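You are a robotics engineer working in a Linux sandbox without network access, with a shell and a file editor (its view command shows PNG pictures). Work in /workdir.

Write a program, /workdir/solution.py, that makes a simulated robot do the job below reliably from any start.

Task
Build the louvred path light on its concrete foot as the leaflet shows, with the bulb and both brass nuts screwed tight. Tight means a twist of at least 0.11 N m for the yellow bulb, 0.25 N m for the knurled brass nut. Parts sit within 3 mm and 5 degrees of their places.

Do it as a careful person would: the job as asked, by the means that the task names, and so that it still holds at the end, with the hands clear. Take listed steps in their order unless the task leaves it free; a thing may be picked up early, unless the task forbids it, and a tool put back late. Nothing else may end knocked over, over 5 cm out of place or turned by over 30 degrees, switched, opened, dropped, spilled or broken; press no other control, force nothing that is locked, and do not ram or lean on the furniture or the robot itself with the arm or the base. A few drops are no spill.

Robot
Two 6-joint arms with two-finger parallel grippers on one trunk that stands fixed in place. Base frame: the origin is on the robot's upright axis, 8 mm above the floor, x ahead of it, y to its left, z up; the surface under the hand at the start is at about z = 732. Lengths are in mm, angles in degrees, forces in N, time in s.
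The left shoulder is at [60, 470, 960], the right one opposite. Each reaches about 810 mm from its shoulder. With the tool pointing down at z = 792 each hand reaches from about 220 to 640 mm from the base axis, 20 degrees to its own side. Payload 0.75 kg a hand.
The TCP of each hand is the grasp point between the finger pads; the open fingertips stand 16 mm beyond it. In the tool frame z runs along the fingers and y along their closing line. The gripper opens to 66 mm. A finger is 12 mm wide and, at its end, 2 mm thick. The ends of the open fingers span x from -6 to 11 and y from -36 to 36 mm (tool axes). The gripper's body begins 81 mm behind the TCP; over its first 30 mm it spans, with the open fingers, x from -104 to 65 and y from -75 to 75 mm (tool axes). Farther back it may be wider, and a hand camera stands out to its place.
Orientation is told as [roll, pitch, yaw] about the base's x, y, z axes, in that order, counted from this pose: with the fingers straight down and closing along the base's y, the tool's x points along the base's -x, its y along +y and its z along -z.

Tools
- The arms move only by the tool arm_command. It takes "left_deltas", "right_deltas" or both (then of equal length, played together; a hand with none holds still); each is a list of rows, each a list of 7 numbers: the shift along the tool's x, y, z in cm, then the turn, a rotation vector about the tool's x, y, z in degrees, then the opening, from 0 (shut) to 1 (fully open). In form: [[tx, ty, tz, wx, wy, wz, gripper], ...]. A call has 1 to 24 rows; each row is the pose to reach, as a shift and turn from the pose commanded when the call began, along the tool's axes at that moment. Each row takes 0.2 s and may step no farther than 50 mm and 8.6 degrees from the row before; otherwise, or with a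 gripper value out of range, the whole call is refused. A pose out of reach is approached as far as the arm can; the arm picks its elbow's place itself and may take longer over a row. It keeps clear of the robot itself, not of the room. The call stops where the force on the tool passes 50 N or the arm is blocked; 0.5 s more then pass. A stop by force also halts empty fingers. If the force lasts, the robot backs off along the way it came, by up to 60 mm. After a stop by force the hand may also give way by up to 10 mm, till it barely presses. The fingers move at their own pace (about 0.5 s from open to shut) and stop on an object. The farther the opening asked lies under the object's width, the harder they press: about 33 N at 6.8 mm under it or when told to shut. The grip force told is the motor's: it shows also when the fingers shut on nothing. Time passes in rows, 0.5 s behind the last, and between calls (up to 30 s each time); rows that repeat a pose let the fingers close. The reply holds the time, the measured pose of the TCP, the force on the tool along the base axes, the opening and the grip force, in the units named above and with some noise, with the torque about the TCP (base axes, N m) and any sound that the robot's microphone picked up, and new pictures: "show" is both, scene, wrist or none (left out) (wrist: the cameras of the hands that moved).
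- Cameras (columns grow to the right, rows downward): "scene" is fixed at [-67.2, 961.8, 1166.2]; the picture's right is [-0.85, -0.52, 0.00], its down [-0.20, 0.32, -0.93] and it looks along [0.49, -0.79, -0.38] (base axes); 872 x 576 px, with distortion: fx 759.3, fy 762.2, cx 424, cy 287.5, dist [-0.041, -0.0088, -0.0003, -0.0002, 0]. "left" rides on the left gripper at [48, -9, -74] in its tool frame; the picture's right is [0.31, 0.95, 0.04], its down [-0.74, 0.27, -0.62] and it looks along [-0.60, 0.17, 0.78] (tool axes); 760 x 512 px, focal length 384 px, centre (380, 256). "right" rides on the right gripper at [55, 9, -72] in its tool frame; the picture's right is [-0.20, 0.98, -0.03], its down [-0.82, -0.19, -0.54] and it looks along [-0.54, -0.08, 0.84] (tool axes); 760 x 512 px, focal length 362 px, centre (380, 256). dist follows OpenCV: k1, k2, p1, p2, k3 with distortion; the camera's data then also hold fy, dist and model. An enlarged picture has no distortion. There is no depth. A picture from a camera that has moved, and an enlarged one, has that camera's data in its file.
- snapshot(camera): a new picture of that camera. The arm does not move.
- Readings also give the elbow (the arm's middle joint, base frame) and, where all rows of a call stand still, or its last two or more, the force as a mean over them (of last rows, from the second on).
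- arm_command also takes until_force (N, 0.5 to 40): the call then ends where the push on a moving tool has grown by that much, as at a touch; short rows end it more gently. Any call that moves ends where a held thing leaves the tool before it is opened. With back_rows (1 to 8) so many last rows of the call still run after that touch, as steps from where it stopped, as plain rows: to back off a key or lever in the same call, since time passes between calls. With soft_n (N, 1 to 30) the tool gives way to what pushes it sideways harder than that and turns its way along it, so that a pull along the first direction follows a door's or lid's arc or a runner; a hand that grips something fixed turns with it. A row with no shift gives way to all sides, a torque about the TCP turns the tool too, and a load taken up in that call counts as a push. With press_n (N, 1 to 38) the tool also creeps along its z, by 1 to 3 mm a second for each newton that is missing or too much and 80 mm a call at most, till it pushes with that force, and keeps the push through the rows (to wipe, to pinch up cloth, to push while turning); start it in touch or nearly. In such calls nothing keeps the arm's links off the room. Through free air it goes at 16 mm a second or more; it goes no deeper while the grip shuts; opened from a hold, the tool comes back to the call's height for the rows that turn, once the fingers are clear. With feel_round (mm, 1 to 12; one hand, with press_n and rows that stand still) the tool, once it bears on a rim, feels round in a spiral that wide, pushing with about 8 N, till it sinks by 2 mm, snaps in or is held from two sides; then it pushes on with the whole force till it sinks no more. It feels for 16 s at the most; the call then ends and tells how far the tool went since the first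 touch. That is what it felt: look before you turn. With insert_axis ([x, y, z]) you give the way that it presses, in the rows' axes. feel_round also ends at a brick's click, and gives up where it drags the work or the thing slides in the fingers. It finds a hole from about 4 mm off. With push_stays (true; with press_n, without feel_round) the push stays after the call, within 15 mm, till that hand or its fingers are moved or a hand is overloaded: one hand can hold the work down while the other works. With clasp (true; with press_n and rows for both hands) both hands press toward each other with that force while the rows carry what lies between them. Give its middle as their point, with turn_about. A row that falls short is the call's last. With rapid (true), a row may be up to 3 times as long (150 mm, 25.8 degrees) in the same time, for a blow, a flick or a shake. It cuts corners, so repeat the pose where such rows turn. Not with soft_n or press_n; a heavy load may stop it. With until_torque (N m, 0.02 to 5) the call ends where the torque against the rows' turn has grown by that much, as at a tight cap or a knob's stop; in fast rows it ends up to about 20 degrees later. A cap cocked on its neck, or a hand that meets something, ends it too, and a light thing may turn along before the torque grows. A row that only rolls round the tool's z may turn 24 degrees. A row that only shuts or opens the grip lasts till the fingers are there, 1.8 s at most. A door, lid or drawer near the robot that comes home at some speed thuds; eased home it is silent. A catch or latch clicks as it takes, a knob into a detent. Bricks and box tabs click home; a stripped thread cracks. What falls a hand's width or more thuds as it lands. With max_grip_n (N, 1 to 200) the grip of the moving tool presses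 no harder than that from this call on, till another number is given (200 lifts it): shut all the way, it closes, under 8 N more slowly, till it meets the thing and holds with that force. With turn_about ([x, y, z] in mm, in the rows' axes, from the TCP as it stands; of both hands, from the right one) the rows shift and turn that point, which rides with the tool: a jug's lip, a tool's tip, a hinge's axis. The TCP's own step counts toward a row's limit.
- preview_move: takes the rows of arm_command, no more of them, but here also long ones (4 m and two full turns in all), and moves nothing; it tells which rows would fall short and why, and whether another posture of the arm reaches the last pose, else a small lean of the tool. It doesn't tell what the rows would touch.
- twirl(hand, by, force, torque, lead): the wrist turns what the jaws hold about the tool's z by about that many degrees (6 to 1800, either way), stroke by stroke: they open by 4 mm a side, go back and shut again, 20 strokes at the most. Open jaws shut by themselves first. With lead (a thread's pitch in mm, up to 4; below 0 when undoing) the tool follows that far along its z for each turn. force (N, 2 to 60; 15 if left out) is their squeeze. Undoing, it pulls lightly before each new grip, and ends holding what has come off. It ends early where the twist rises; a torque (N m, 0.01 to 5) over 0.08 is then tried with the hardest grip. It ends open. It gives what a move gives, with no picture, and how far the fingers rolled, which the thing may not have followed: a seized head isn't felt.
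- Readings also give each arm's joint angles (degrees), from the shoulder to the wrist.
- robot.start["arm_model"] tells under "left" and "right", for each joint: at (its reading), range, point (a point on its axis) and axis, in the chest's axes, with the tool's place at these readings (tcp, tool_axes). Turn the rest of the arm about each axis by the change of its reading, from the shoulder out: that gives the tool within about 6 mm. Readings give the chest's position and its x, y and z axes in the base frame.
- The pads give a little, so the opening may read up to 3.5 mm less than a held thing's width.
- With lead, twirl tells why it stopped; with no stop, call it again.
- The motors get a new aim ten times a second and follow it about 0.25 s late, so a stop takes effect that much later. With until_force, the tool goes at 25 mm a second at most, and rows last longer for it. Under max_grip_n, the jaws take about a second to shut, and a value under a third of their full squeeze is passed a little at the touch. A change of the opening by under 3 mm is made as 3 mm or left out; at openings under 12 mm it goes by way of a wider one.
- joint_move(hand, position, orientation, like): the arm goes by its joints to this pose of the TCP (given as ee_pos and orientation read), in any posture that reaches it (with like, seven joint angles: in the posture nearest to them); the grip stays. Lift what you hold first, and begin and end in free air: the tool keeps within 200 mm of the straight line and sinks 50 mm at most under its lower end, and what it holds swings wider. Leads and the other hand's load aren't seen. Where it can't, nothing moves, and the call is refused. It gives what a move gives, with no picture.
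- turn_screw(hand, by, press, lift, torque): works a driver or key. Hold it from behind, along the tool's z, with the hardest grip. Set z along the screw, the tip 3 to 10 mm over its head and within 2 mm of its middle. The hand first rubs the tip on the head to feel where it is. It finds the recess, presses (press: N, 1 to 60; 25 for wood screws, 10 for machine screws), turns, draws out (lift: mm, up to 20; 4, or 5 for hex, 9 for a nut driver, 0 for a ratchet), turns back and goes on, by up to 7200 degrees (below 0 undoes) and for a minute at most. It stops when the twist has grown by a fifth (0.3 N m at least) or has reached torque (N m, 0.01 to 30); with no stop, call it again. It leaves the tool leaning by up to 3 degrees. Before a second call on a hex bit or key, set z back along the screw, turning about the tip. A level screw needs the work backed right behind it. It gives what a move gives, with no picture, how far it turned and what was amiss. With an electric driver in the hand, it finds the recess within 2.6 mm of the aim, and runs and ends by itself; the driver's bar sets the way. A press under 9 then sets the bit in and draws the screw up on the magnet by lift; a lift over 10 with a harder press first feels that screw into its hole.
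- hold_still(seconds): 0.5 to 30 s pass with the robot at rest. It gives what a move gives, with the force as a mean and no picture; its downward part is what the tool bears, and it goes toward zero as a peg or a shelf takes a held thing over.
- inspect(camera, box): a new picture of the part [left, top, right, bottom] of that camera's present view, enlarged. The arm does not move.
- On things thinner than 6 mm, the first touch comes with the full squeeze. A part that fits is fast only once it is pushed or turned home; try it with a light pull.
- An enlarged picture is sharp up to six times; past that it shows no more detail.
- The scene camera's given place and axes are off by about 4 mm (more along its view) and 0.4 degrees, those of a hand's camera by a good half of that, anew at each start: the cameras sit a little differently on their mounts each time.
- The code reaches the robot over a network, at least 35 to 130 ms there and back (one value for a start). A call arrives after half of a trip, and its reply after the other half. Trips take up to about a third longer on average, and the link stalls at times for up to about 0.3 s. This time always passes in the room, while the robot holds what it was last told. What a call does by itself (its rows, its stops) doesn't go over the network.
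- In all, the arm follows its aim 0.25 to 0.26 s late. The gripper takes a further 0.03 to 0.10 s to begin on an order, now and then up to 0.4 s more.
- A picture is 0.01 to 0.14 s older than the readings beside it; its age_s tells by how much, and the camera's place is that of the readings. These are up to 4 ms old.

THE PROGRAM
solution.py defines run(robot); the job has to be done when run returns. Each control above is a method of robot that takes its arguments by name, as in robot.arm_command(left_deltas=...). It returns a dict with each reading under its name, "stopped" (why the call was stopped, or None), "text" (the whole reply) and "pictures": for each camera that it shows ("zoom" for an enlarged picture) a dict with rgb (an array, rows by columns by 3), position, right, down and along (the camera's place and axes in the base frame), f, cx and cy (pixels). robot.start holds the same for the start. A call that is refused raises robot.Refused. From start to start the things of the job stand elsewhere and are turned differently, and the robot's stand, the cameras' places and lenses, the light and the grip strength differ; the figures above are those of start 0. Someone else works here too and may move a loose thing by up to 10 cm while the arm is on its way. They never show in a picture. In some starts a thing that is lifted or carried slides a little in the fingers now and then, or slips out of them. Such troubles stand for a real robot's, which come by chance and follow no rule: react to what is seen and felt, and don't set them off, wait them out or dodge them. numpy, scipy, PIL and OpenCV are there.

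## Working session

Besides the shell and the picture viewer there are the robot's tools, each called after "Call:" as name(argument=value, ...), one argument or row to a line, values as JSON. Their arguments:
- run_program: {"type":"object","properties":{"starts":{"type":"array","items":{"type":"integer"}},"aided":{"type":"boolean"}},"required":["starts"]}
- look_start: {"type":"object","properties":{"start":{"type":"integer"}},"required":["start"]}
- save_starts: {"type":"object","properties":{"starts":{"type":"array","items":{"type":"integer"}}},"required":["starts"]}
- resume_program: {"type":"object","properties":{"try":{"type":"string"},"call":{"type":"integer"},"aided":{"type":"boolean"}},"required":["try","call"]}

Start 0 reads:
clock: 0.0
left_ee_pos: [345.5, 236.0, 1017.5]
left_orientation: [0.5, 0.4, 0.0]
left_contact_force: [0.5, 0.9, 0.1]
left_wrist_torque: [-0.03, 0.02, 0.02]
left_width: 66.0
left_finger_force: 0.0
left_joint angles: [39.4, 2.7, 0.0, 94.9, -0.1, 83.0, 39.4]
left_elbow: [117.1, 423.2, 1257.0]
right_ee_pos: [348.3, -61.3, 967.9]
right_orientation: [-0.8, 0.5, 0.0]
right_contact_force: [0.3, -0.4, -0.3]
right_wrist_torque: [0.05, -0.02, -0.02]
right_width: 66.0
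right_finger_force: 0.1
right_joint angles: [54.8, 30.7, 0.0, 63.1, 0.0, 87.2, 54.7]
right_elbow: [178.1, -303.0, 1188.0]
chest position: [0.0, 0.1, 960.0]
chest axes: [[1.0, 0.0, 0.0], [0.0, 1.0, 0.0], [0.0, 0.0, 1.0]]
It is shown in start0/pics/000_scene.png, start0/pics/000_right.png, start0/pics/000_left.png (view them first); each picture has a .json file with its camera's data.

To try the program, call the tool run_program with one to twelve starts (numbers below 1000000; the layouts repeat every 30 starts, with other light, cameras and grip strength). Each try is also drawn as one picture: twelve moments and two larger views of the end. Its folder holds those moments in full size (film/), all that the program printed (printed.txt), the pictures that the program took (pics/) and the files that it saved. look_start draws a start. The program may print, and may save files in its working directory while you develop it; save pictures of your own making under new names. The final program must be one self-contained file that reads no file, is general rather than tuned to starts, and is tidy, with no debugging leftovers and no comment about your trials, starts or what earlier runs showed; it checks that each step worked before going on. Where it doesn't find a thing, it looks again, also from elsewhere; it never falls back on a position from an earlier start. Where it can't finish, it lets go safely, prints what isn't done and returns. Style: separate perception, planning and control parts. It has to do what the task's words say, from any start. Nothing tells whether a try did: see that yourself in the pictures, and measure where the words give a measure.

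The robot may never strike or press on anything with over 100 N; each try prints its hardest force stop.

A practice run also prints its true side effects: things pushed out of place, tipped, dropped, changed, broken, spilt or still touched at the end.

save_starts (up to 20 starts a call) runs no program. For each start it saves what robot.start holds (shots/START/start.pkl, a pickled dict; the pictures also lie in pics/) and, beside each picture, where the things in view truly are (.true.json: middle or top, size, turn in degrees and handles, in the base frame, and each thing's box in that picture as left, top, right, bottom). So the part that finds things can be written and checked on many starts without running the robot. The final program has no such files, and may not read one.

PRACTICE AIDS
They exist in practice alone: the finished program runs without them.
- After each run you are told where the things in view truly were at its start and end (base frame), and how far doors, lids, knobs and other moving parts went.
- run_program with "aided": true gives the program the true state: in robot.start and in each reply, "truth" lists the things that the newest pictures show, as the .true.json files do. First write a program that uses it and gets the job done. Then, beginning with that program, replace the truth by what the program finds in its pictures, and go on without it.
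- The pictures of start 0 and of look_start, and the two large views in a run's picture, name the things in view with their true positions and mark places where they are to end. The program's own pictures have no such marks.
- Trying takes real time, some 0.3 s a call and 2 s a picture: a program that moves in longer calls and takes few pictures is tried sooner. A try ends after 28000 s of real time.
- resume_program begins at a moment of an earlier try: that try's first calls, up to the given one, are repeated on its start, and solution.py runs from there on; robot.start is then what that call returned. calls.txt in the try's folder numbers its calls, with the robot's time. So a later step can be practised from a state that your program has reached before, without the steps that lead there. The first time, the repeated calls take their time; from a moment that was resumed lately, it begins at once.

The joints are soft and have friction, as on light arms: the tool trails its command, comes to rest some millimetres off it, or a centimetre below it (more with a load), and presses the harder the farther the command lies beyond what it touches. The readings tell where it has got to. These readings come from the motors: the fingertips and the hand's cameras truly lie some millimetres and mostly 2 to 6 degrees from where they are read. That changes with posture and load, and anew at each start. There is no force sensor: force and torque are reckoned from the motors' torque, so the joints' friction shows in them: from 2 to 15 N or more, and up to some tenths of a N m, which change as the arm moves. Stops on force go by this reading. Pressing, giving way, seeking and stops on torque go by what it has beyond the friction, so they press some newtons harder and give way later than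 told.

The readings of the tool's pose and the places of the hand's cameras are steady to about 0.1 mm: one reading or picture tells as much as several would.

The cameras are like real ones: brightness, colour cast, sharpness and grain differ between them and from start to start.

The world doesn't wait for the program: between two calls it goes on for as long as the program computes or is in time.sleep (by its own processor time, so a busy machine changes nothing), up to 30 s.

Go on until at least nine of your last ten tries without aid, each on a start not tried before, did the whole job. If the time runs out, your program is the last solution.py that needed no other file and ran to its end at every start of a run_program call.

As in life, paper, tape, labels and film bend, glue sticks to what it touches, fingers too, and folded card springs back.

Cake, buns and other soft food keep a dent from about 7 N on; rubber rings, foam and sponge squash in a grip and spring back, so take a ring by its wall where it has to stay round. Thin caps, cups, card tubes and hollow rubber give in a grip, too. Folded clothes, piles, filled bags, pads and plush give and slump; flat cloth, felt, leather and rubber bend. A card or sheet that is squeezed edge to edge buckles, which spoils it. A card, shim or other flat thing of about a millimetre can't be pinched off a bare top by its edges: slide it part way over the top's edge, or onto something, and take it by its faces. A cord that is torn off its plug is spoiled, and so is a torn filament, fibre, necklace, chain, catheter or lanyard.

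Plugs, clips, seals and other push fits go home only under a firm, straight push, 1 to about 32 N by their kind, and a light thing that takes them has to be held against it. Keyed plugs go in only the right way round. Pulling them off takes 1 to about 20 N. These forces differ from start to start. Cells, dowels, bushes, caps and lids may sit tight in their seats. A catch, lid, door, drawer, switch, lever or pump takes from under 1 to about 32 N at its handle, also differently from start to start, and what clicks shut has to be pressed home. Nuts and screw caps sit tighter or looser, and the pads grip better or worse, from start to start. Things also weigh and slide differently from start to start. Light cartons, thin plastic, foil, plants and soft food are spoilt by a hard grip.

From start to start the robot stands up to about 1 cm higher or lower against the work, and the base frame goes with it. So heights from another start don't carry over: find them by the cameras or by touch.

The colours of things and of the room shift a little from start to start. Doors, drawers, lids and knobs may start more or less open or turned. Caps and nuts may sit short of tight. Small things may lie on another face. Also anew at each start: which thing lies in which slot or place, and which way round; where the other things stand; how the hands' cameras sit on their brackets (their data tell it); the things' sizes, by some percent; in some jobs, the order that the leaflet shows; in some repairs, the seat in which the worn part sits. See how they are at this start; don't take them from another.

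```bash
cd /workdir; ls -laR . | head -50; for f in start0/pics/*.json; do echo $f; cat $f; echo; done; nproc; free -g; python3 -c "import cv2, scipy, numpy; print(cv2.__version__, scipy.__version__, numpy.__version__)"; pip list 2>/dev/null
```

```text
.:
total 16
drwxr-xr-x  4 agent agent 4096 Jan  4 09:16 .
drwxr-xr-x 22 root  root  4096 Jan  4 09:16 ..
drwxr-xr-x  2 agent agent 4096 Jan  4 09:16 pics
drwxr-xr-x  3 agent agent 4096 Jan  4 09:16 start0

./pics:
total 8
drwxr-xr-x 2 agent agent 4096 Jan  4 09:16 .
drwxr-xr-x 4 agent agent 4096 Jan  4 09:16 ..

./start0:
total 12
drwxr-xr-x 3 agent agent 4096 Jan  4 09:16 .
drwxr-xr-x 4 agent agent 4096 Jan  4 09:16 ..
drwxr-xr-x 2 agent agent 4096 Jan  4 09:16 pics

./start0/pics:
total 1736
drwxr-xr-x 2 agent agent   4096 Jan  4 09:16 .
drwxr-xr-x 3 agent agent   4096 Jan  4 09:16 ..
-rw-r--r-- 1 agent agent    195 Jan  1  1970 000_left.json
-rw-r--r-- 1 agent agent 595778 Jan  1  1970 000_left.png
-rw-r--r-- 1 agent agent    195 Jan  1  1970 000_right.json
-rw-r--r-- 1 agent agent 492274 Jan  1  1970 000_right.png
-rw-r--r-- 1 agent agent    277 Jan  1  1970 000_scene.json
-rw-r--r-- 1 agent agent 661530 Jan  1  1970 000_scene.png
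start0/pics/000_left.json
{"position": [298.2, 225.6, 1091.2], "right": [-0.3122, 0.9497, -0.0257], "down": [0.741, 0.2603, 0.619], "along": [0.5946, 0.1742, -0.7849], "f": 384.1, "cx": 380.0, "cy": 256.0, "age_s": 0.022}
start0/pics/000_right.json
{"position": [295.2, -51.3, 1040.8], "right": [0.2052, 0.9786, 0.0169], "down": [0.8238, -0.182, 0.5369], "along": [0.5284, -0.0962, -0.8435], "f": 362.1, "cx": 380.0, "cy": 256.0, "age_s": 0.02}
start0/pics/000_scene.json
{"position": [-67.2, 961.8, 1166.2], "right": [-0.8516, -0.5242, 0.0], "down": [-0.1967, 0.3195, -0.9269], "along": [0.4859, -0.7894, -0.3752], "f": 759.3, "cx": 424.0, "cy": 287.5, "fy": 762.2, "dist": [-0.041, -0.0088, -0.0003, -0.0002, 0], "model": "radial", "age_s": 0.048}
2
               total        used        free      shared  buff/cache   available
Mem:               3           0           3           0           0           3
Swap:              0           0           0
4.12.0 1.16.1 2.3.5
```

View /workdir/start0/pics/000_scene.png

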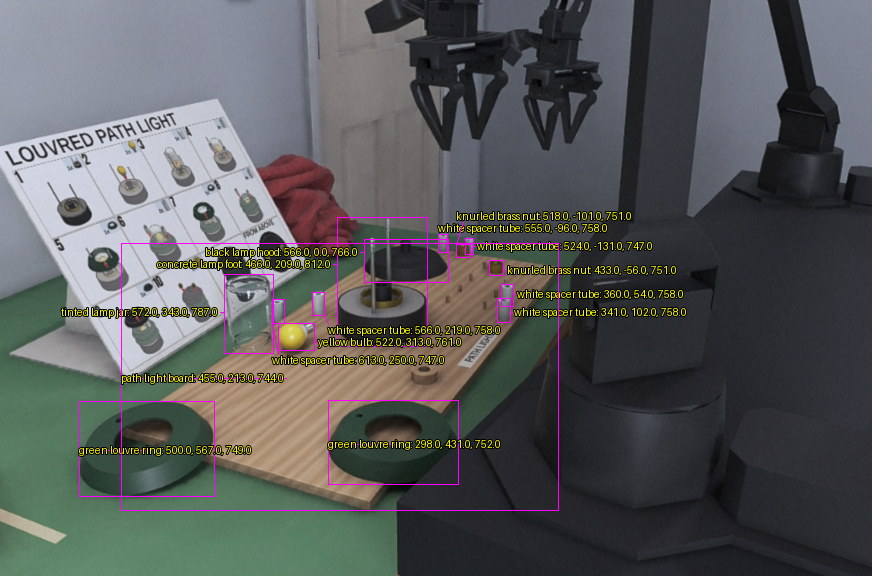

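View /workdir/start0/pics/000_right.png

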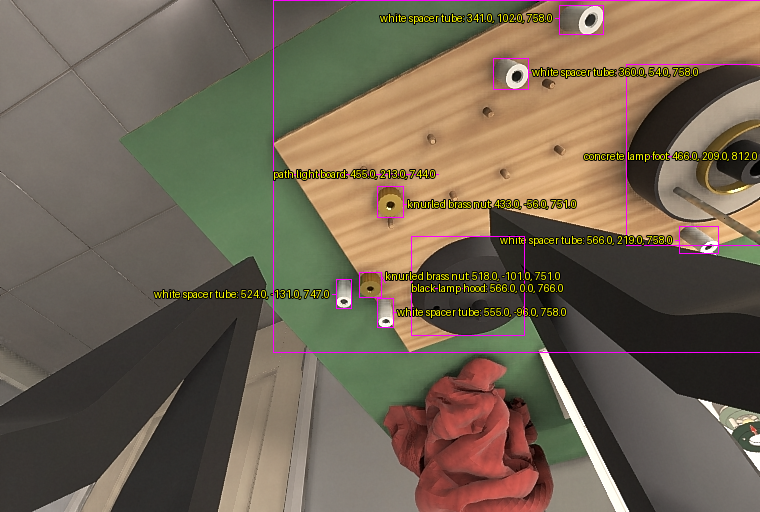

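View /workdir/start0/pics/000_left.png

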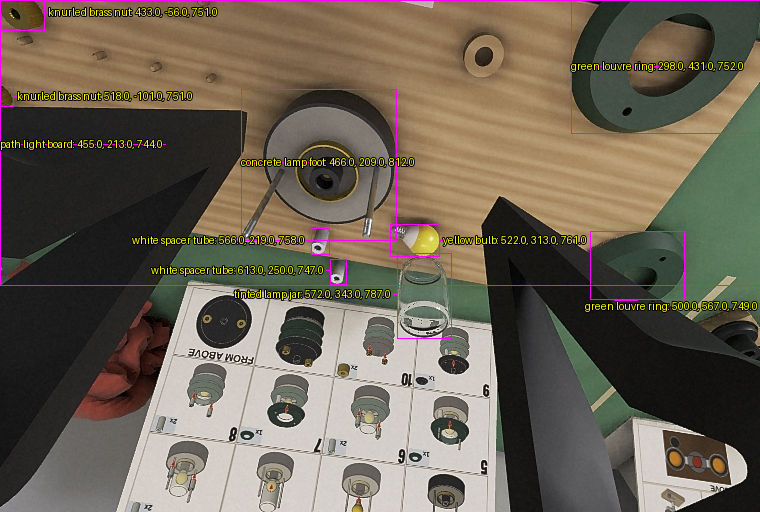

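Call:
save_starts(
  starts=[0,1,2,3,4,5,6,7,8,9,10,11,12,13,14,15,16,17,18,19],
)

```text
shots/0: start.pkl, pics/000_scene.true.json, pics/000_right.true.json, pics/000_left.true.json
shots/1: start.pkl, pics/000_scene.true.json, pics/000_right.true.json, pics/000_left.true.json
shots/2: start.pkl, pics/000_scene.true.json, pics/000_right.true.json, pics/000_left.true.json
shots/3: start.pkl, pics/000_scene.true.json, pics/000_right.true.json, pics/000_left.true.json
shots/4: start.pkl, pics/000_scene.true.json, pics/000_right.true.json, pics/000_left.true.json
shots/5: start.pkl, pics/000_scene.true.json, pics/000_right.true.json, pics/000_left.true.json
shots/6: start.pkl, pics/000_scene.true.json, pics/000_right.true.json, pics/000_left.true.json
shots/7: start.pkl, pics/000_scene.true.json, pics/000_right.true.json, pics/000_left.true.json
shots/8: start.pkl, pics/000_scene.true.json, pics/000_right.true.json, pics/000_left.true.json
shots/9: start.pkl, pics/000_scene.true.json, pics/000_right.true.json, pics/000_left.true.json
shots/10: start.pkl, pics/000_scene.true.json, pics/000_right.true.json, pics/000_left.true.json
shots/11: start.pkl, pics/000_scene.true.json, pics/000_right.true.json, pics/000_left.true.json
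shots/12: start.pkl, pics/000_scene.true.json, pics/000_right.true.json, pics/000_left.true.json
shots/13: start.pkl, pics/000_scene.true.json, pics/000_right.true.json, pics/000_left.true.json
shots/14: start.pkl, pics/000_scene.true.json, pics/000_right.true.json, pics/000_left.true.json
shots/15: start.pkl, pics/000_scene.true.json, pics/000_right.true.json, pics/000_left.true.json
shots/16: start.pkl, pics/000_scene.true.json, pics/000_right.true.json, pics/000_left.true.json
shots/17: start.pkl, pics/000_scene.true.json, pics/000_right.true.json, pics/000_left.true.json
shots/18: start.pkl, pics/000_scene.true.json, pics/000_right.true.json, pics/000_left.true.json
shots/19: start.pkl, pics/000_scene.true.json, pics/000_right.true.json, pics/000_left.true.json
```

```bash
cd /workdir; cat > solution.py <<'EOF'
import numpy as np, pickle
from PIL import Image
def run(robot):
    s = robot.start
    print({k:(v if k not in ('pictures',) else None) for k,v in s.items()})
    print([m for m in dir(robot) if not m.startswith('_')])
    boxes = [[0,90,300,390],[0,140,160,260],[130,100,290,220],[40,200,200,320],[160,170,320,290],[90,260,250,380],[320,200,470,350],[210,260,340,370]]
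    for i,b in enumerate(boxes):
        r = robot.inspect(camera='scene', box=b)
        print(r['text'])
        print({k:(v if k!='rgb' else v.shape) for k,v in r['pictures']['zoom'].items()})
    for b in [[120,270,500,512],[170,280,340,400],[330,300,500,420],[230,80,420,250]]:
        r = robot.inspect(camera='left', box=b)
        print({k:(v if k!='rgb' else v.shape) for k,v in r['pictures']['zoom'].items()})
EOF
```

```text
(no output)
```

Call:
run_program(
  starts=[0],
  aided=true,
)

```text
start 0: the program ran to its end; ended at 2 s after 12 calls; force stops 0; side effects: none; picture: runs/002_start0/film.png
truly, at the start (base frame, mm): concrete lamp foot middle [466.0, 209.0, 812.0], turned -68.0 degrees; tinted lamp jar middle [572.0, 343.0, 787.0], turned 89.0 degrees; white spacer tube middle [524.0, -131.0, 747.0], turned -49.0 degrees; white spacer tube middle [566.0, 219.0, 758.0], turned -27.0 degrees; green louvre ring middle [298.0, 431.0, 752.0], turned -2.0 degrees; white spacer tube middle [341.0, 102.0, 758.0], turned -134.0 degrees; white spacer tube middle [360.0, 54.0, 758.0], turned 115.0 degrees; green louvre ring middle [500.0, 567.0, 749.0], turned -6.0 degrees; white spacer tube middle [613.0, 250.0, 747.0], turned 73.0 degrees; white spacer tube middle [555.0, -96.0, 758.0], turned 148.0 degrees; black lamp hood middle [566.0, 0.0, 766.0], turned -92.0 degrees; yellow bulb middle [522.0, 313.0, 761.0], turned -98.0 degrees; knurled brass nut middle [518.0, -101.0, 751.0], turned -166.0 degrees; knurled brass nut middle [433.0, -56.0, 751.0], turned 138.0 degrees; path light board middle [455.0, 213.0, 744.0], turned -82.0 degrees
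truly, at the end (base frame, mm): concrete lamp foot middle [466.0, 209.0, 812.0], turned -68.0 degrees; tinted lamp jar middle [572.0, 343.0, 787.0], turned 89.0 degrees; white spacer tube middle [524.0, -131.0, 747.0], turned -49.0 degrees; white spacer tube middle [566.0, 219.0, 758.0], turned -27.0 degrees; green louvre ring middle [298.0, 431.0, 752.0], turned -2.0 degrees; white spacer tube middle [341.0, 102.0, 758.0], turned -134.0 degrees; white spacer tube middle [360.0, 54.0, 758.0], turned 115.0 degrees; green louvre ring middle [500.0, 567.0, 749.0], turned -6.0 degrees; white spacer tube middle [613.0, 250.0, 747.0], turned 73.0 degrees; white spacer tube middle [555.0, -96.0, 758.0], turned 148.0 degrees; black lamp hood middle [566.0, 0.0, 766.0], turned -92.0 degrees; yellow bulb middle [522.0, 313.0, 761.0], turned -98.0 degrees; knurled brass nut middle [518.0, -101.0, 751.0], turned -166.0 degrees; knurled brass nut middle [433.0, -56.0, 751.0], turned 138.0 degrees; path light board middle [455.0, 213.0, 744.0], turned -82.0 degrees
 of its own
{'position': array([ -67.2,  961.8, 1166.2]), 'right': array([-0.8516, -0.5242,  0.    ]), 'down': array([-0.1967,  0.3195, -0.9269]), 'along': array([ 0.4859, -0.7894, -0.3752]), 'f': 3623.7, 'cx': 1899.3, 'cy': 420.4, 'age_s': 0.073, 'rgb': (577, 872, 3)}
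4.80 times; it has an f, cx and cy of its own
{'position': array([ -67.2,  961.8, 1166.2]), 'right': array([-0.8516, -0.5242,  0.    ]), 'down': array([-0.1967,  0.3195, -0.9269]), 'along': array([ 0.4859, -0.7894, -0.3752]), 'f': 3641.6, 'cx': 1322.3, 'cy': 564.7, 'age_s': 0.089, 'rgb': (577, 872, 3)}
4.78 times; it has an f, cx and cy of its own
{'position': array([ -67.2,  961.8, 1166.2]), 'right': array([-0.8516, -0.5242,  0.    ]), 'down': array([-0.1967,  0.3195, -0.9269]), 'along': array([ 0.4859, -0.7894, -0.3752]), 'f': 3631.4, 'cx': 1658.7, 'cy': 131.9, 'age_s': 0.096, 'rgb': (577, 872, 3)}
3.86 times; it has an f, cx and cy of its own
{'position': array([ -67.2,  961.8, 1166.2]), 'right': array([-0.8516, -0.5242,  0.    ]), 'down': array([-0.1967,  0.3195, -0.9269]), 'along': array([ 0.4859, -0.7894, -0.3752]), 'f': 2928.3, 'cx': 547.9, 'cy': 336.4, 'age_s': 0.035, 'rgb': (577, 872, 3)}
5.25 times; it has an f, cx and cy of its own
{'position': array([ -67.2,  961.8, 1166.2]), 'right': array([-0.8516, -0.5242,  0.    ]), 'down': array([-0.1967,  0.3195, -0.9269]), 'along': array([ 0.4859, -0.7894, -0.3752]), 'f': 3986.0, 'cx': 1220.3, 'cy': 143.9, 'age_s': 0.052, 'rgb': (577, 872, 3)}
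{'position': array([ 298.3,  225.7, 1091.2]), 'right': array([-0.3123,  0.9496, -0.0253]), 'down': array([0.7406, 0.2601, 0.6196]), 'along': array([ 0.595 ,  0.1748, -0.7845]), 'f': 768.2, 'cx': 520.0, 'cy': 0.0, 'age_s': 0.032, 'rgb': (512, 760, 3)}
{'position': array([ 298.3,  225.7, 1091.2]), 'right': array([-0.3123,  0.9496, -0.0253]), 'down': array([0.7406, 0.2601, 0.6196]), 'along': array([ 0.595 ,  0.1748, -0.7845]), 'f': 1638.8, 'cx': 913.3, 'cy': -102.4, 'age_s': 0.039, 'rgb': (512, 760, 3)}
{'position': array([ 298.3,  225.7, 1091.2]), 'right': array([-0.3123,  0.9496, -0.0253]), 'down': array([0.7406, 0.2601, 0.6196]), 'along': array([ 0.595 ,  0.1748, -0.7845]), 'f': 1638.8, 'cx': 230.7, 'cy': -187.7, 'age_s': 0.035, 'rgb': (512, 760, 3)}
{'position': array([ 298.3,  225.7, 1091.2]), 'right': array([-0.3123,  0.9496, -0.0253]), 'down': array([0.7406, 0.2601, 0.6196]), 'along': array([ 0.595 ,  0.1748, -0.7845]), 'f': 1156.8, 'cx': 545.6, 'cy': 530.1, 'age_s': 0.018, 'rgb': (512, 760, 3)}
```

```bash
cd /workdir; ls -R runs | head -60; head -c 9000 runs/002_start0/printed.txt; echo; cat shots/0/pics/000_scene.true.json; cat runs/002_start0/calls.txt
```

```text
runs:
002_start0

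runs/002_start0:
calls.txt
film
film.png
pics
printed.txt
solution.py

runs/002_start0/film:
00_0s.png
01_0s.png
02_0s.png
03_0s.png
04_0s.png
05_0s.png
06_2s.png
07_2s.png
08_2s.png
09_2s.png
10_2s.png
11_2s.png

runs/002_start0/pics:
000_left.json
000_left.png
000_right.json
000_right.png
000_scene.json
000_scene.png
001_zoom.json
001_zoom.png
002_zoom.json
002_zoom.png
003_zoom.json
003_zoom.png
004_zoom.json
004_zoom.png
005_zoom.json
005_zoom.png
006_zoom.json
006_zoom.png
007_zoom.json
007_zoom.png
008_zoom.json
008_zoom.png
009_zoom.json
009_zoom.png
010_zoom.json
010_zoom.png
011_zoom.json
011_zoom.png
012_zoom.json
012_zoom.png
{'stopped': None, 'text': 'clock: 0.0\nleft_ee_pos: [345.5, 236.0, 1017.5]\nleft_orientation: [0.5, 0.4, 0.0]\nleft_contact_force: [0.5, 0.9, 0.1]\nleft_wrist_torque: [-0.03, 0.02, 0.02]\nleft_width: 66.0\nleft_finger_force: 0.0\nleft_joint angles: [39.4, 2.7, 0.0, 94.9, -0.1, 83.0, 39.4]\nleft_elbow: [117.1, 423.2, 1257.0]\nright_ee_pos: [348.3, -61.3, 967.9]\nright_orientation: [-0.8, 0.5, 0.0]\nright_contact_force: [0.3, -0.4, -0.3]\nright_wrist_torque: [0.05, -0.02, -0.02]\nright_width: 66.0\nright_finger_force: 0.1\nright_joint angles: [54.8, 30.7, 0.0, 63.1, 0.0, 87.2, 54.7]\nright_elbow: [178.1, -303.0, 1188.0]\nchest position: [0.0, 0.1, 960.0]\nchest axes: [[1.0, 0.0, 0.0], [0.0, 1.0, 0.0], [0.0, 0.0, 1.0]]', 'clock': 0.0, 'left_ee_pos': [345.5, 236.0, 1017.5], 'left_orientation': [0.5, 0.4, 0.0], 'left_contact_force': [0.5, 0.9, 0.1], 'left_wrist_torque': [-0.03, 0.02, 0.02], 'left_width': 66.0, 'left_finger_force': 0.0, 'left_joint angles': [39.4, 2.7, 0.0, 94.9, -0.1, 83.0, 39.4], 'left_elbow': [117.1, 423.2, 1257.0], 'right_ee_pos': [348.3, -61.3, 967.9], 'right_orientation': [-0.8, 0.5, 0.0], 'right_contact_force': [0.3, -0.4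, -0.3], 'right_wrist_torque': [0.05, -0.02, -0.02], 'right_width': 66.0, 'right_finger_force': 0.1, 'right_joint angles': [54.8, 30.7, 0.0, 63.1, 0.0, 87.2, 54.7], 'right_elbow': [178.1, -303.0, 1188.0], 'chest position': [0.0, 0.1, 960.0], 'chest axes': [[1.0, 0.0, 0.0], [0.0, 1.0, 0.0], [0.0, 0.0, 1.0]], 'truth': [{'name': 'concrete lamp foot', 'centre': [466.0, 209.0, 812.0], 'size': [117.0, 117.0, 137.0], 'yaw': -68.0, 'tilt': 0, 'foot_top_z': [744.0, 881.0]}, {'name': 'tinted lamp jar', 'centre': [572.0, 343.0, 787.0], 'size': [54.0, 53.0, 86.0], 'yaw': 89.0, 'tilt': 0, 'foot_top_z': [744.0, 830.0]}, {'name': 'white spacer tube', 'centre': [524.0, -131.0, 747.0], 'size': [15.0, 15.0, 28.0], 'yaw': -49.0, 'tilt': 0, 'foot_top_z': [733.0, 761.0]}, {'name': 'white spacer tube', 'centre': [566.0, 219.0, 758.0], 'size': [15.0, 15.0, 28.0], 'yaw': -27.0, 'tilt': 0, 'foot_top_z': [744.0, 772.0]}, {'name': 'green louvre ring', 'centre': [298.0, 431.0, 752.0], 'size': [129.0, 129.0, 17.0], 'yaw': -2.0, 'tilt': 0, 'foot_top_z': [744.0, 761.0]}, {'name': 'white spacer tube', 'centre': [341.0, 102.0, 758.0], 'size': [15.0, 15.0, 28.0], 'yaw': -134.0, 'tilt': 0, 'foot_top_z': [744.0, 772.0]}, {'name': 'white spacer tube', 'centre': [360.0, 54.0, 758.0], 'size': [15.0, 15.0, 28.0], 'yaw': 115.0, 'tilt': 0, 'foot_top_z': [744.0, 772.0]}, {'name': 'green louvre ring', 'centre': [500.0, 567.0, 749.0], 'size': [129.0, 129.0, 17.0], 'yaw': -6.0, 'tilt': 7, 'foot_top_z': [732.0, 766.0]}, {'name': 'white spacer tube', 'centre': [613.0, 250.0, 747.0], 'size': [15.0, 15.0, 28.0], 'yaw': 73.0, 'tilt': 0, 'foot_top_z': [733.0, 761.0]}, {'name': 'white spacer tube', 'centre': [555.0, -96.0, 758.0], 'size': [15.0, 15.0, 28.0], 'yaw': 148.0, 'tilt': 0, 'foot_top_z': [744.0, 772.0]}, {'name':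 'black lamp hood', 'centre': [566.0, 0.0, 766.0], 'size': [135.0, 135.0, 45.0], 'yaw': -92.0, 'tilt': 0, 'foot_top_z': [744.0, 789.0]}, {'name': 'yellow bulb', 'centre': [522.0, 313.0, 761.0], 'size': [34.0, 34.0, 54.0], 'yaw': -98.0, 'tilt': 90, 'foot_top_z': [744.0, 777.0]}, {'name': 'knurled brass nut', 'centre': [518.0, -101.0, 751.0], 'size': [22.0, 20.0, 15.0], 'yaw': -166.0, 'tilt': 0, 'foot_top_z': [744.0, 759.0]}, {'name': 'knurled brass nut', 'centre': [433.0, -56.0, 751.0], 'size': [22.0, 20.0, 15.0], 'yaw': 138.0, 'tilt': 0, 'foot_top_z': [744.0, 759.0]}, {'name': 'path light board', 'centre': [455.0, 213.0, 744.0], 'size': [655.0, 290.0, 23.0], 'yaw': -82.0, 'tilt': 0, 'foot_top_z': [732.0, 756.0]}], 'pictures': None, 'arm_model': {'left': {'at': [39.41, 2.72, 0.0, 94.88, -0.12, 83.02, 39.37], 'range': [[-175.0, 175.0], [-104.0, 70.0], [0.0, 0.0], [2.0, 178.0], [-175.0, 175.0], [-105.0, 126.0], [-175.0, 175.0]], 'point': [[60.0, 470.0, -48.1], [60.0, 470.0, 0.0], [60.0, 470.0, 0.0], [117.0, 423.2, 296.8], [270.1, 297.3, 270.4], [346.7, 234.4, 257.2], [346.0, 235.3, 152.4]], 'axis': [[0.0, 0.0, -1.0], [0.6349, 0.7726, 0.0], [0.0, 0.0, 0.0], [0.6349, 0.7726, 0.0], [-0.7658, 0.6293, 0.1322], [0.6351, 0.7724, 0.0021], [0.007, -0.0085, 0.9999]], 'slides': [False, False, False, False, False, False, False], 'tcp': [345.4, 236.1, 57.4], 'tool_axes': [[-1.0, 0.0003, 0.0062], [0.0003, 1.0, 0.0085], [-0.0062, 0.0085, -0.9999]]}, 'right': {'at': [54.8, 30.67, 0.0, 63.13, 0.05, 87.17, 54.73], 'range': [[-175.0, 175.0], [-104.0, 70.0], [0.0, 0.0], [2.0, 178.0], [-175.0, 175.0], [-105.0, 126.0], [-175.0, 175.0]], 'point': [[60.0, -470.0, -48.0], [60.0, -470.0, 0.0], [60.0, -470.0, 0.0], [177.7, -303.1, 227.7], [292.8, -140.0, 214.4], [350.3, -58.5, 207.8], [349.2, -59.9,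 103.1]], 'axis': [[0.0, 0.0, 1.0], [-0.8172, 0.5764, 0.0], [0.0, 0.0, 0.0], [-0.8172, 0.5764, 0.0], [0.5752, 0.8154, -0.0662], [-0.8171, 0.5765, 0.0008], [-0.0103, -0.0133, -0.9999]], 'slides': [False, False, False, False, False, False, False], 'tcp': [348.3, -61.2, 8.1], 'tool_axes': [[-1.0, -0.0003, 0.0096], [-0.0004, 0.9999, -0.0133], [-0.0096, -0.0133, -0.9999]]}}}
['Refused', 'start']
1.90 times; it has an f, cx and cy of its own
{'position': array([ -67.2,  961.8, 1166.2]), 'right': array([-0.8516, -0.5242,  0.    ]), 'down': array([-0.1967,  0.3195, -0.9269]), 'along': array([ 0.4859, -0.7894, -0.3752]), 'f': 1442.3, 'cx': 880.5, 'cy': 380.0, 'age_s': 0.091, 'rgb': (577, 872, 3)}
4.74 times; it has an f, cx and cy of its own
{'position': array([ -67.2,  961.8, 1166.2]), 'right': array([-0.8516, -0.5242,  0.    ]), 'down': array([-0.1967,  0.3195, -0.9269]), 'along': array([ 0.4859, -0.7894, -0.3752]), 'f': 3600.8, 'cx': 2086.3, 'cy': 707.5, 'age_s': 0.05, 'rgb': (577, 872, 3)}
4.77 times; it has an f, cx and cy of its own
{'position': array([ -67.2,  961.8, 1166.2]), 'right': array([-0.8516, -0.5242,  0.    ]), 'down': array([-0.1967,  0.3195, -0.9269]), 'along': array([ 0.4859, -0.7894, -0.3752]), 'f': 3618.6, 'cx': 1462.5, 'cy': 897.8, 'age_s': 0.047, 'rgb': (577, 872, 3)}
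4.77 times; it has an f, cx and cy of its own
{'position': array([ -67.2,  961.8, 1166.2]), 'right': array([-0.8516, -0.5242,  0.    ]), 'down': array([-0.1967,  0.3195, -0.9269]), 'along': array([ 0.4859, -0.7894, -0.3752]), 'f': 3623.7, 'cx': 1899.3, 'cy': 420.4, 'age_s': 0.073, 'rgb': (577, 872, 3)}
4.80 times; it has an f, cx and cy of its own
{'position': array([ -67.2,  961.8, 1166.2]), 'right': array([-0.8516, -0.5242,  0.    ]), 'down': array([-0.1967,  0.3195, -0.9269]), 'along': array([ 0.4859, -0.7894, -0.3752]), 'f': 3641.6, 'cx': 1322.3, 'cy': 564.7, 'age_s': 0.089, 'rgb': (577, 872, 3)}
4.78 times; it has an f, cx and cy of its own
{'position': array([ -67.2,  961.8, 1166.2]), 'right': array([-0.8516, -0.5242,  0.    ]), 'down': array([-0.1967,  0.3195, -0.9269]), 'along': array([ 0.4859, -0.7894, -0.3752]), 'f': 3631.4, 'cx': 1658.7, 'cy': 131.9, 'age_s': 0.096, 'rgb': (577, 872, 3)}
3.86 times; it has an f, cx and cy of its own
{'position': array([ -67.2,  961.8, 1166.2]), 'right': array([-0.8516, -0.5242,  0.    ]), 'down': array([-0.1967,  0.3195, -0.9269]), 'along': array([ 0.4859, -0.7894, -0.3752]), 'f': 2928.3, 'cx': 547.9, 'cy': 336.4, 'age_s': 0.035, 'rgb': (577, 872, 3)}
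5.25 times; it has an f, cx and cy of its own
{'position': array([ -67.2,  961.8, 1166.2]), 'right': array([-0.8516, -0.5242,  0.    ]), 'down': array([-0.1967,  0.3195, -0.9269]), 'along': array([ 0.4859, -0.7894, -0.3752]), 'f': 3986.0, 'cx': 1220.3, 'cy': 143.9, 'age_s': 0.052, 'rgb': (577, 872, 3)}
{'position': array([ 298.3,  225.7, 1091.2]), 'right': array([-0.3123,  0.9496, -0.0253]), 'down': array([0.7406, 0.2601, 0.6196]), 'along': array([ 0.595 ,  0.1748, -0.7845]), 'f': 768.2, 'cx': 520.0, 'cy': 0.0, 'age_s': 0.032, 'rgb': (512, 760, 3)}
{'position': array([ 298.3,  225.7, 1091.2]), 'right': array([-0.3123,  0.9496, -0.0253]), 'down': array([0.7406, 0.2601, 0.6196]), 'along': array([ 0.595 ,  0.1748, -0.7845]), 'f': 1638.8, 'cx': 913.3, 'cy': -102.4, 'age_s': 0.039, 'rgb': (512, 760, 3)}
{'position': array([ 298.3,  225.7, 1091.2]), 'right': array([-0.3123,  0.9496, -0.0253]), 'down': array([0.7406, 0.2601, 0.6196]), 'along': array([ 0.595 ,  0.1748, -0.7845]), 'f': 1638.8, 'cx': 230.7, 'cy': -187.7, 'age_s': 0.035, 'rgb': (512, 760, 3)}
{'position': array([ 298.3,  225.7, 1091.2]), 'right': array([-0.3123,  0.9496, -0.0253]), 'down': array([0.7406, 0.2601, 0.6196]), 'along': array([ 0.595 ,  0.1748, -0.7845]), 'f': 1156.8, 'cx': 545.6, 'cy': 530.1, 'age_s': 0.018, 'rgb': (512, 760, 3)}

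{"time_s": 0.0, "things": [{"name": "concrete lamp foot", "centre": [466.0, 209.0, 812.0], "size": [117.0, 117.0, 137.0], "yaw": -68.0, "tilt": 0, "foot_top_z": [744.0, 881.0], "box": [337, 217, 427, 346]}, {"name": "tinted lamp jar", "centre": [572.0, 343.0, 787.0], "size": [54.0, 53.0, 86.0], "yaw": 89.0, "tilt": 0, "foot_top_z": [744.0, 830.0], "box": [224, 274, 273, 353]}, {"name": "white spacer tube", "centre": [524.0, -131.0, 747.0], "size": [15.0, 15.0, 28.0], "yaw": -49.0, "tilt": 0, "foot_top_z": [733.0, 761.0], "box": [465, 238, 473, 254]}, {"name": "white spacer tube", "centre": [566.0, 219.0, 758.0], "size": [15.0, 15.0, 28.0], "yaw": -27.0, "tilt": 0, "foot_top_z": [744.0, 772.0], "box": [312, 292, 324, 315]}, {"name": "green louvre ring", "centre": [298.0, 431.0, 752.0], "size": [129.0, 129.0, 17.0], "yaw": -2.0, "tilt": 0, "foot_top_z": [744.0, 761.0], "box": [328, 400, 458, 484]}, {"name": "white spacer tube", "centre": [341.0, 102.0, 758.0], "size": [15.0, 15.0, 28.0], "yaw": -134.0, "tilt": 0, "foot_top_z": [744.0, 772.0], "box": [497, 298, 510, 322]}, {"name": "white spacer tube", "centre": [360.0, 54.0, 758.0], "size": [15.0, 15.0, 28.0], "yaw": 115.0, "tilt": 0, "foot_top_z": [744.0, 772.0], "box": [501, 284, 513, 306]}, {"name": "green louvre ring", "centre": [500.0, 567.0, 749.0], "size": [129.0, 129.0, 17.0], "yaw": -6.0, "tilt": 7, "foot_top_z": [732.0, 766.0], "box": [79, 401, 214, 496]}, {"name": "white spacer tube", "centre": [613.0, 250.0, 747.0], "size": [15.0, 15.0, 28.0], "yaw": 73.0, "tilt": 0, "foot_top_z": [733.0, 761.0], "box": [272, 299, 284, 323]}, {"name": "white spacer tube", "centre": [555.0, -96.0, 758.0], "size": [15.0, 15.0, 28.0], "yaw": 148.0, "tilt": 0, "foot_top_z": [744.0, 772.0], "box": [438, 234, 447, 252]}, {"name": "black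 lamp hood", "centre": [566.0, 0.0, 766.0], "size": [135.0, 135.0, 45.0], "yaw": -92.0, "tilt": 0, "foot_top_z": [744.0, 789.0], "box": [364, 239, 448, 282]}, {"name": "yellow bulb", "centre": [522.0, 313.0, 761.0], "size": [34.0, 34.0, 54.0], "yaw": -98.0, "tilt": 90, "foot_top_z": [744.0, 777.0], "box": [278, 323, 314, 350]}, {"name": "knurled brass nut", "centre": [518.0, -101.0, 751.0], "size": [22.0, 20.0, 15.0], "yaw": -166.0, "tilt": 0, "foot_top_z": [744.0, 759.0], "box": [456, 244, 470, 257]}, {"name": "knurled brass nut", "centre": [433.0, -56.0, 751.0], "size": [22.0, 20.0, 15.0], "yaw": 138.0, "tilt": 0, "foot_top_z": [744.0, 759.0], "box": [489, 260, 503, 275]}, {"name": "path light board", "centre": [455.0, 213.0, 744.0], "size": [655.0, 290.0, 23.0], "yaw": -82.0, "tilt": 0, "foot_top_z": [732.0, 756.0], "box": [121, 243, 558, 510]}]}1 0.1 s inspect
2 0.3 s inspect
3 0.4 s inspect
4 0.6 s inspect
5 0.7 s inspect
6 0.8 s inspect
7 1.0 s inspect
8 1.1 s inspect
9 1.3 s inspect
10 1.4 s inspect
11 1.6 s inspect
12 1.7 s inspect
```

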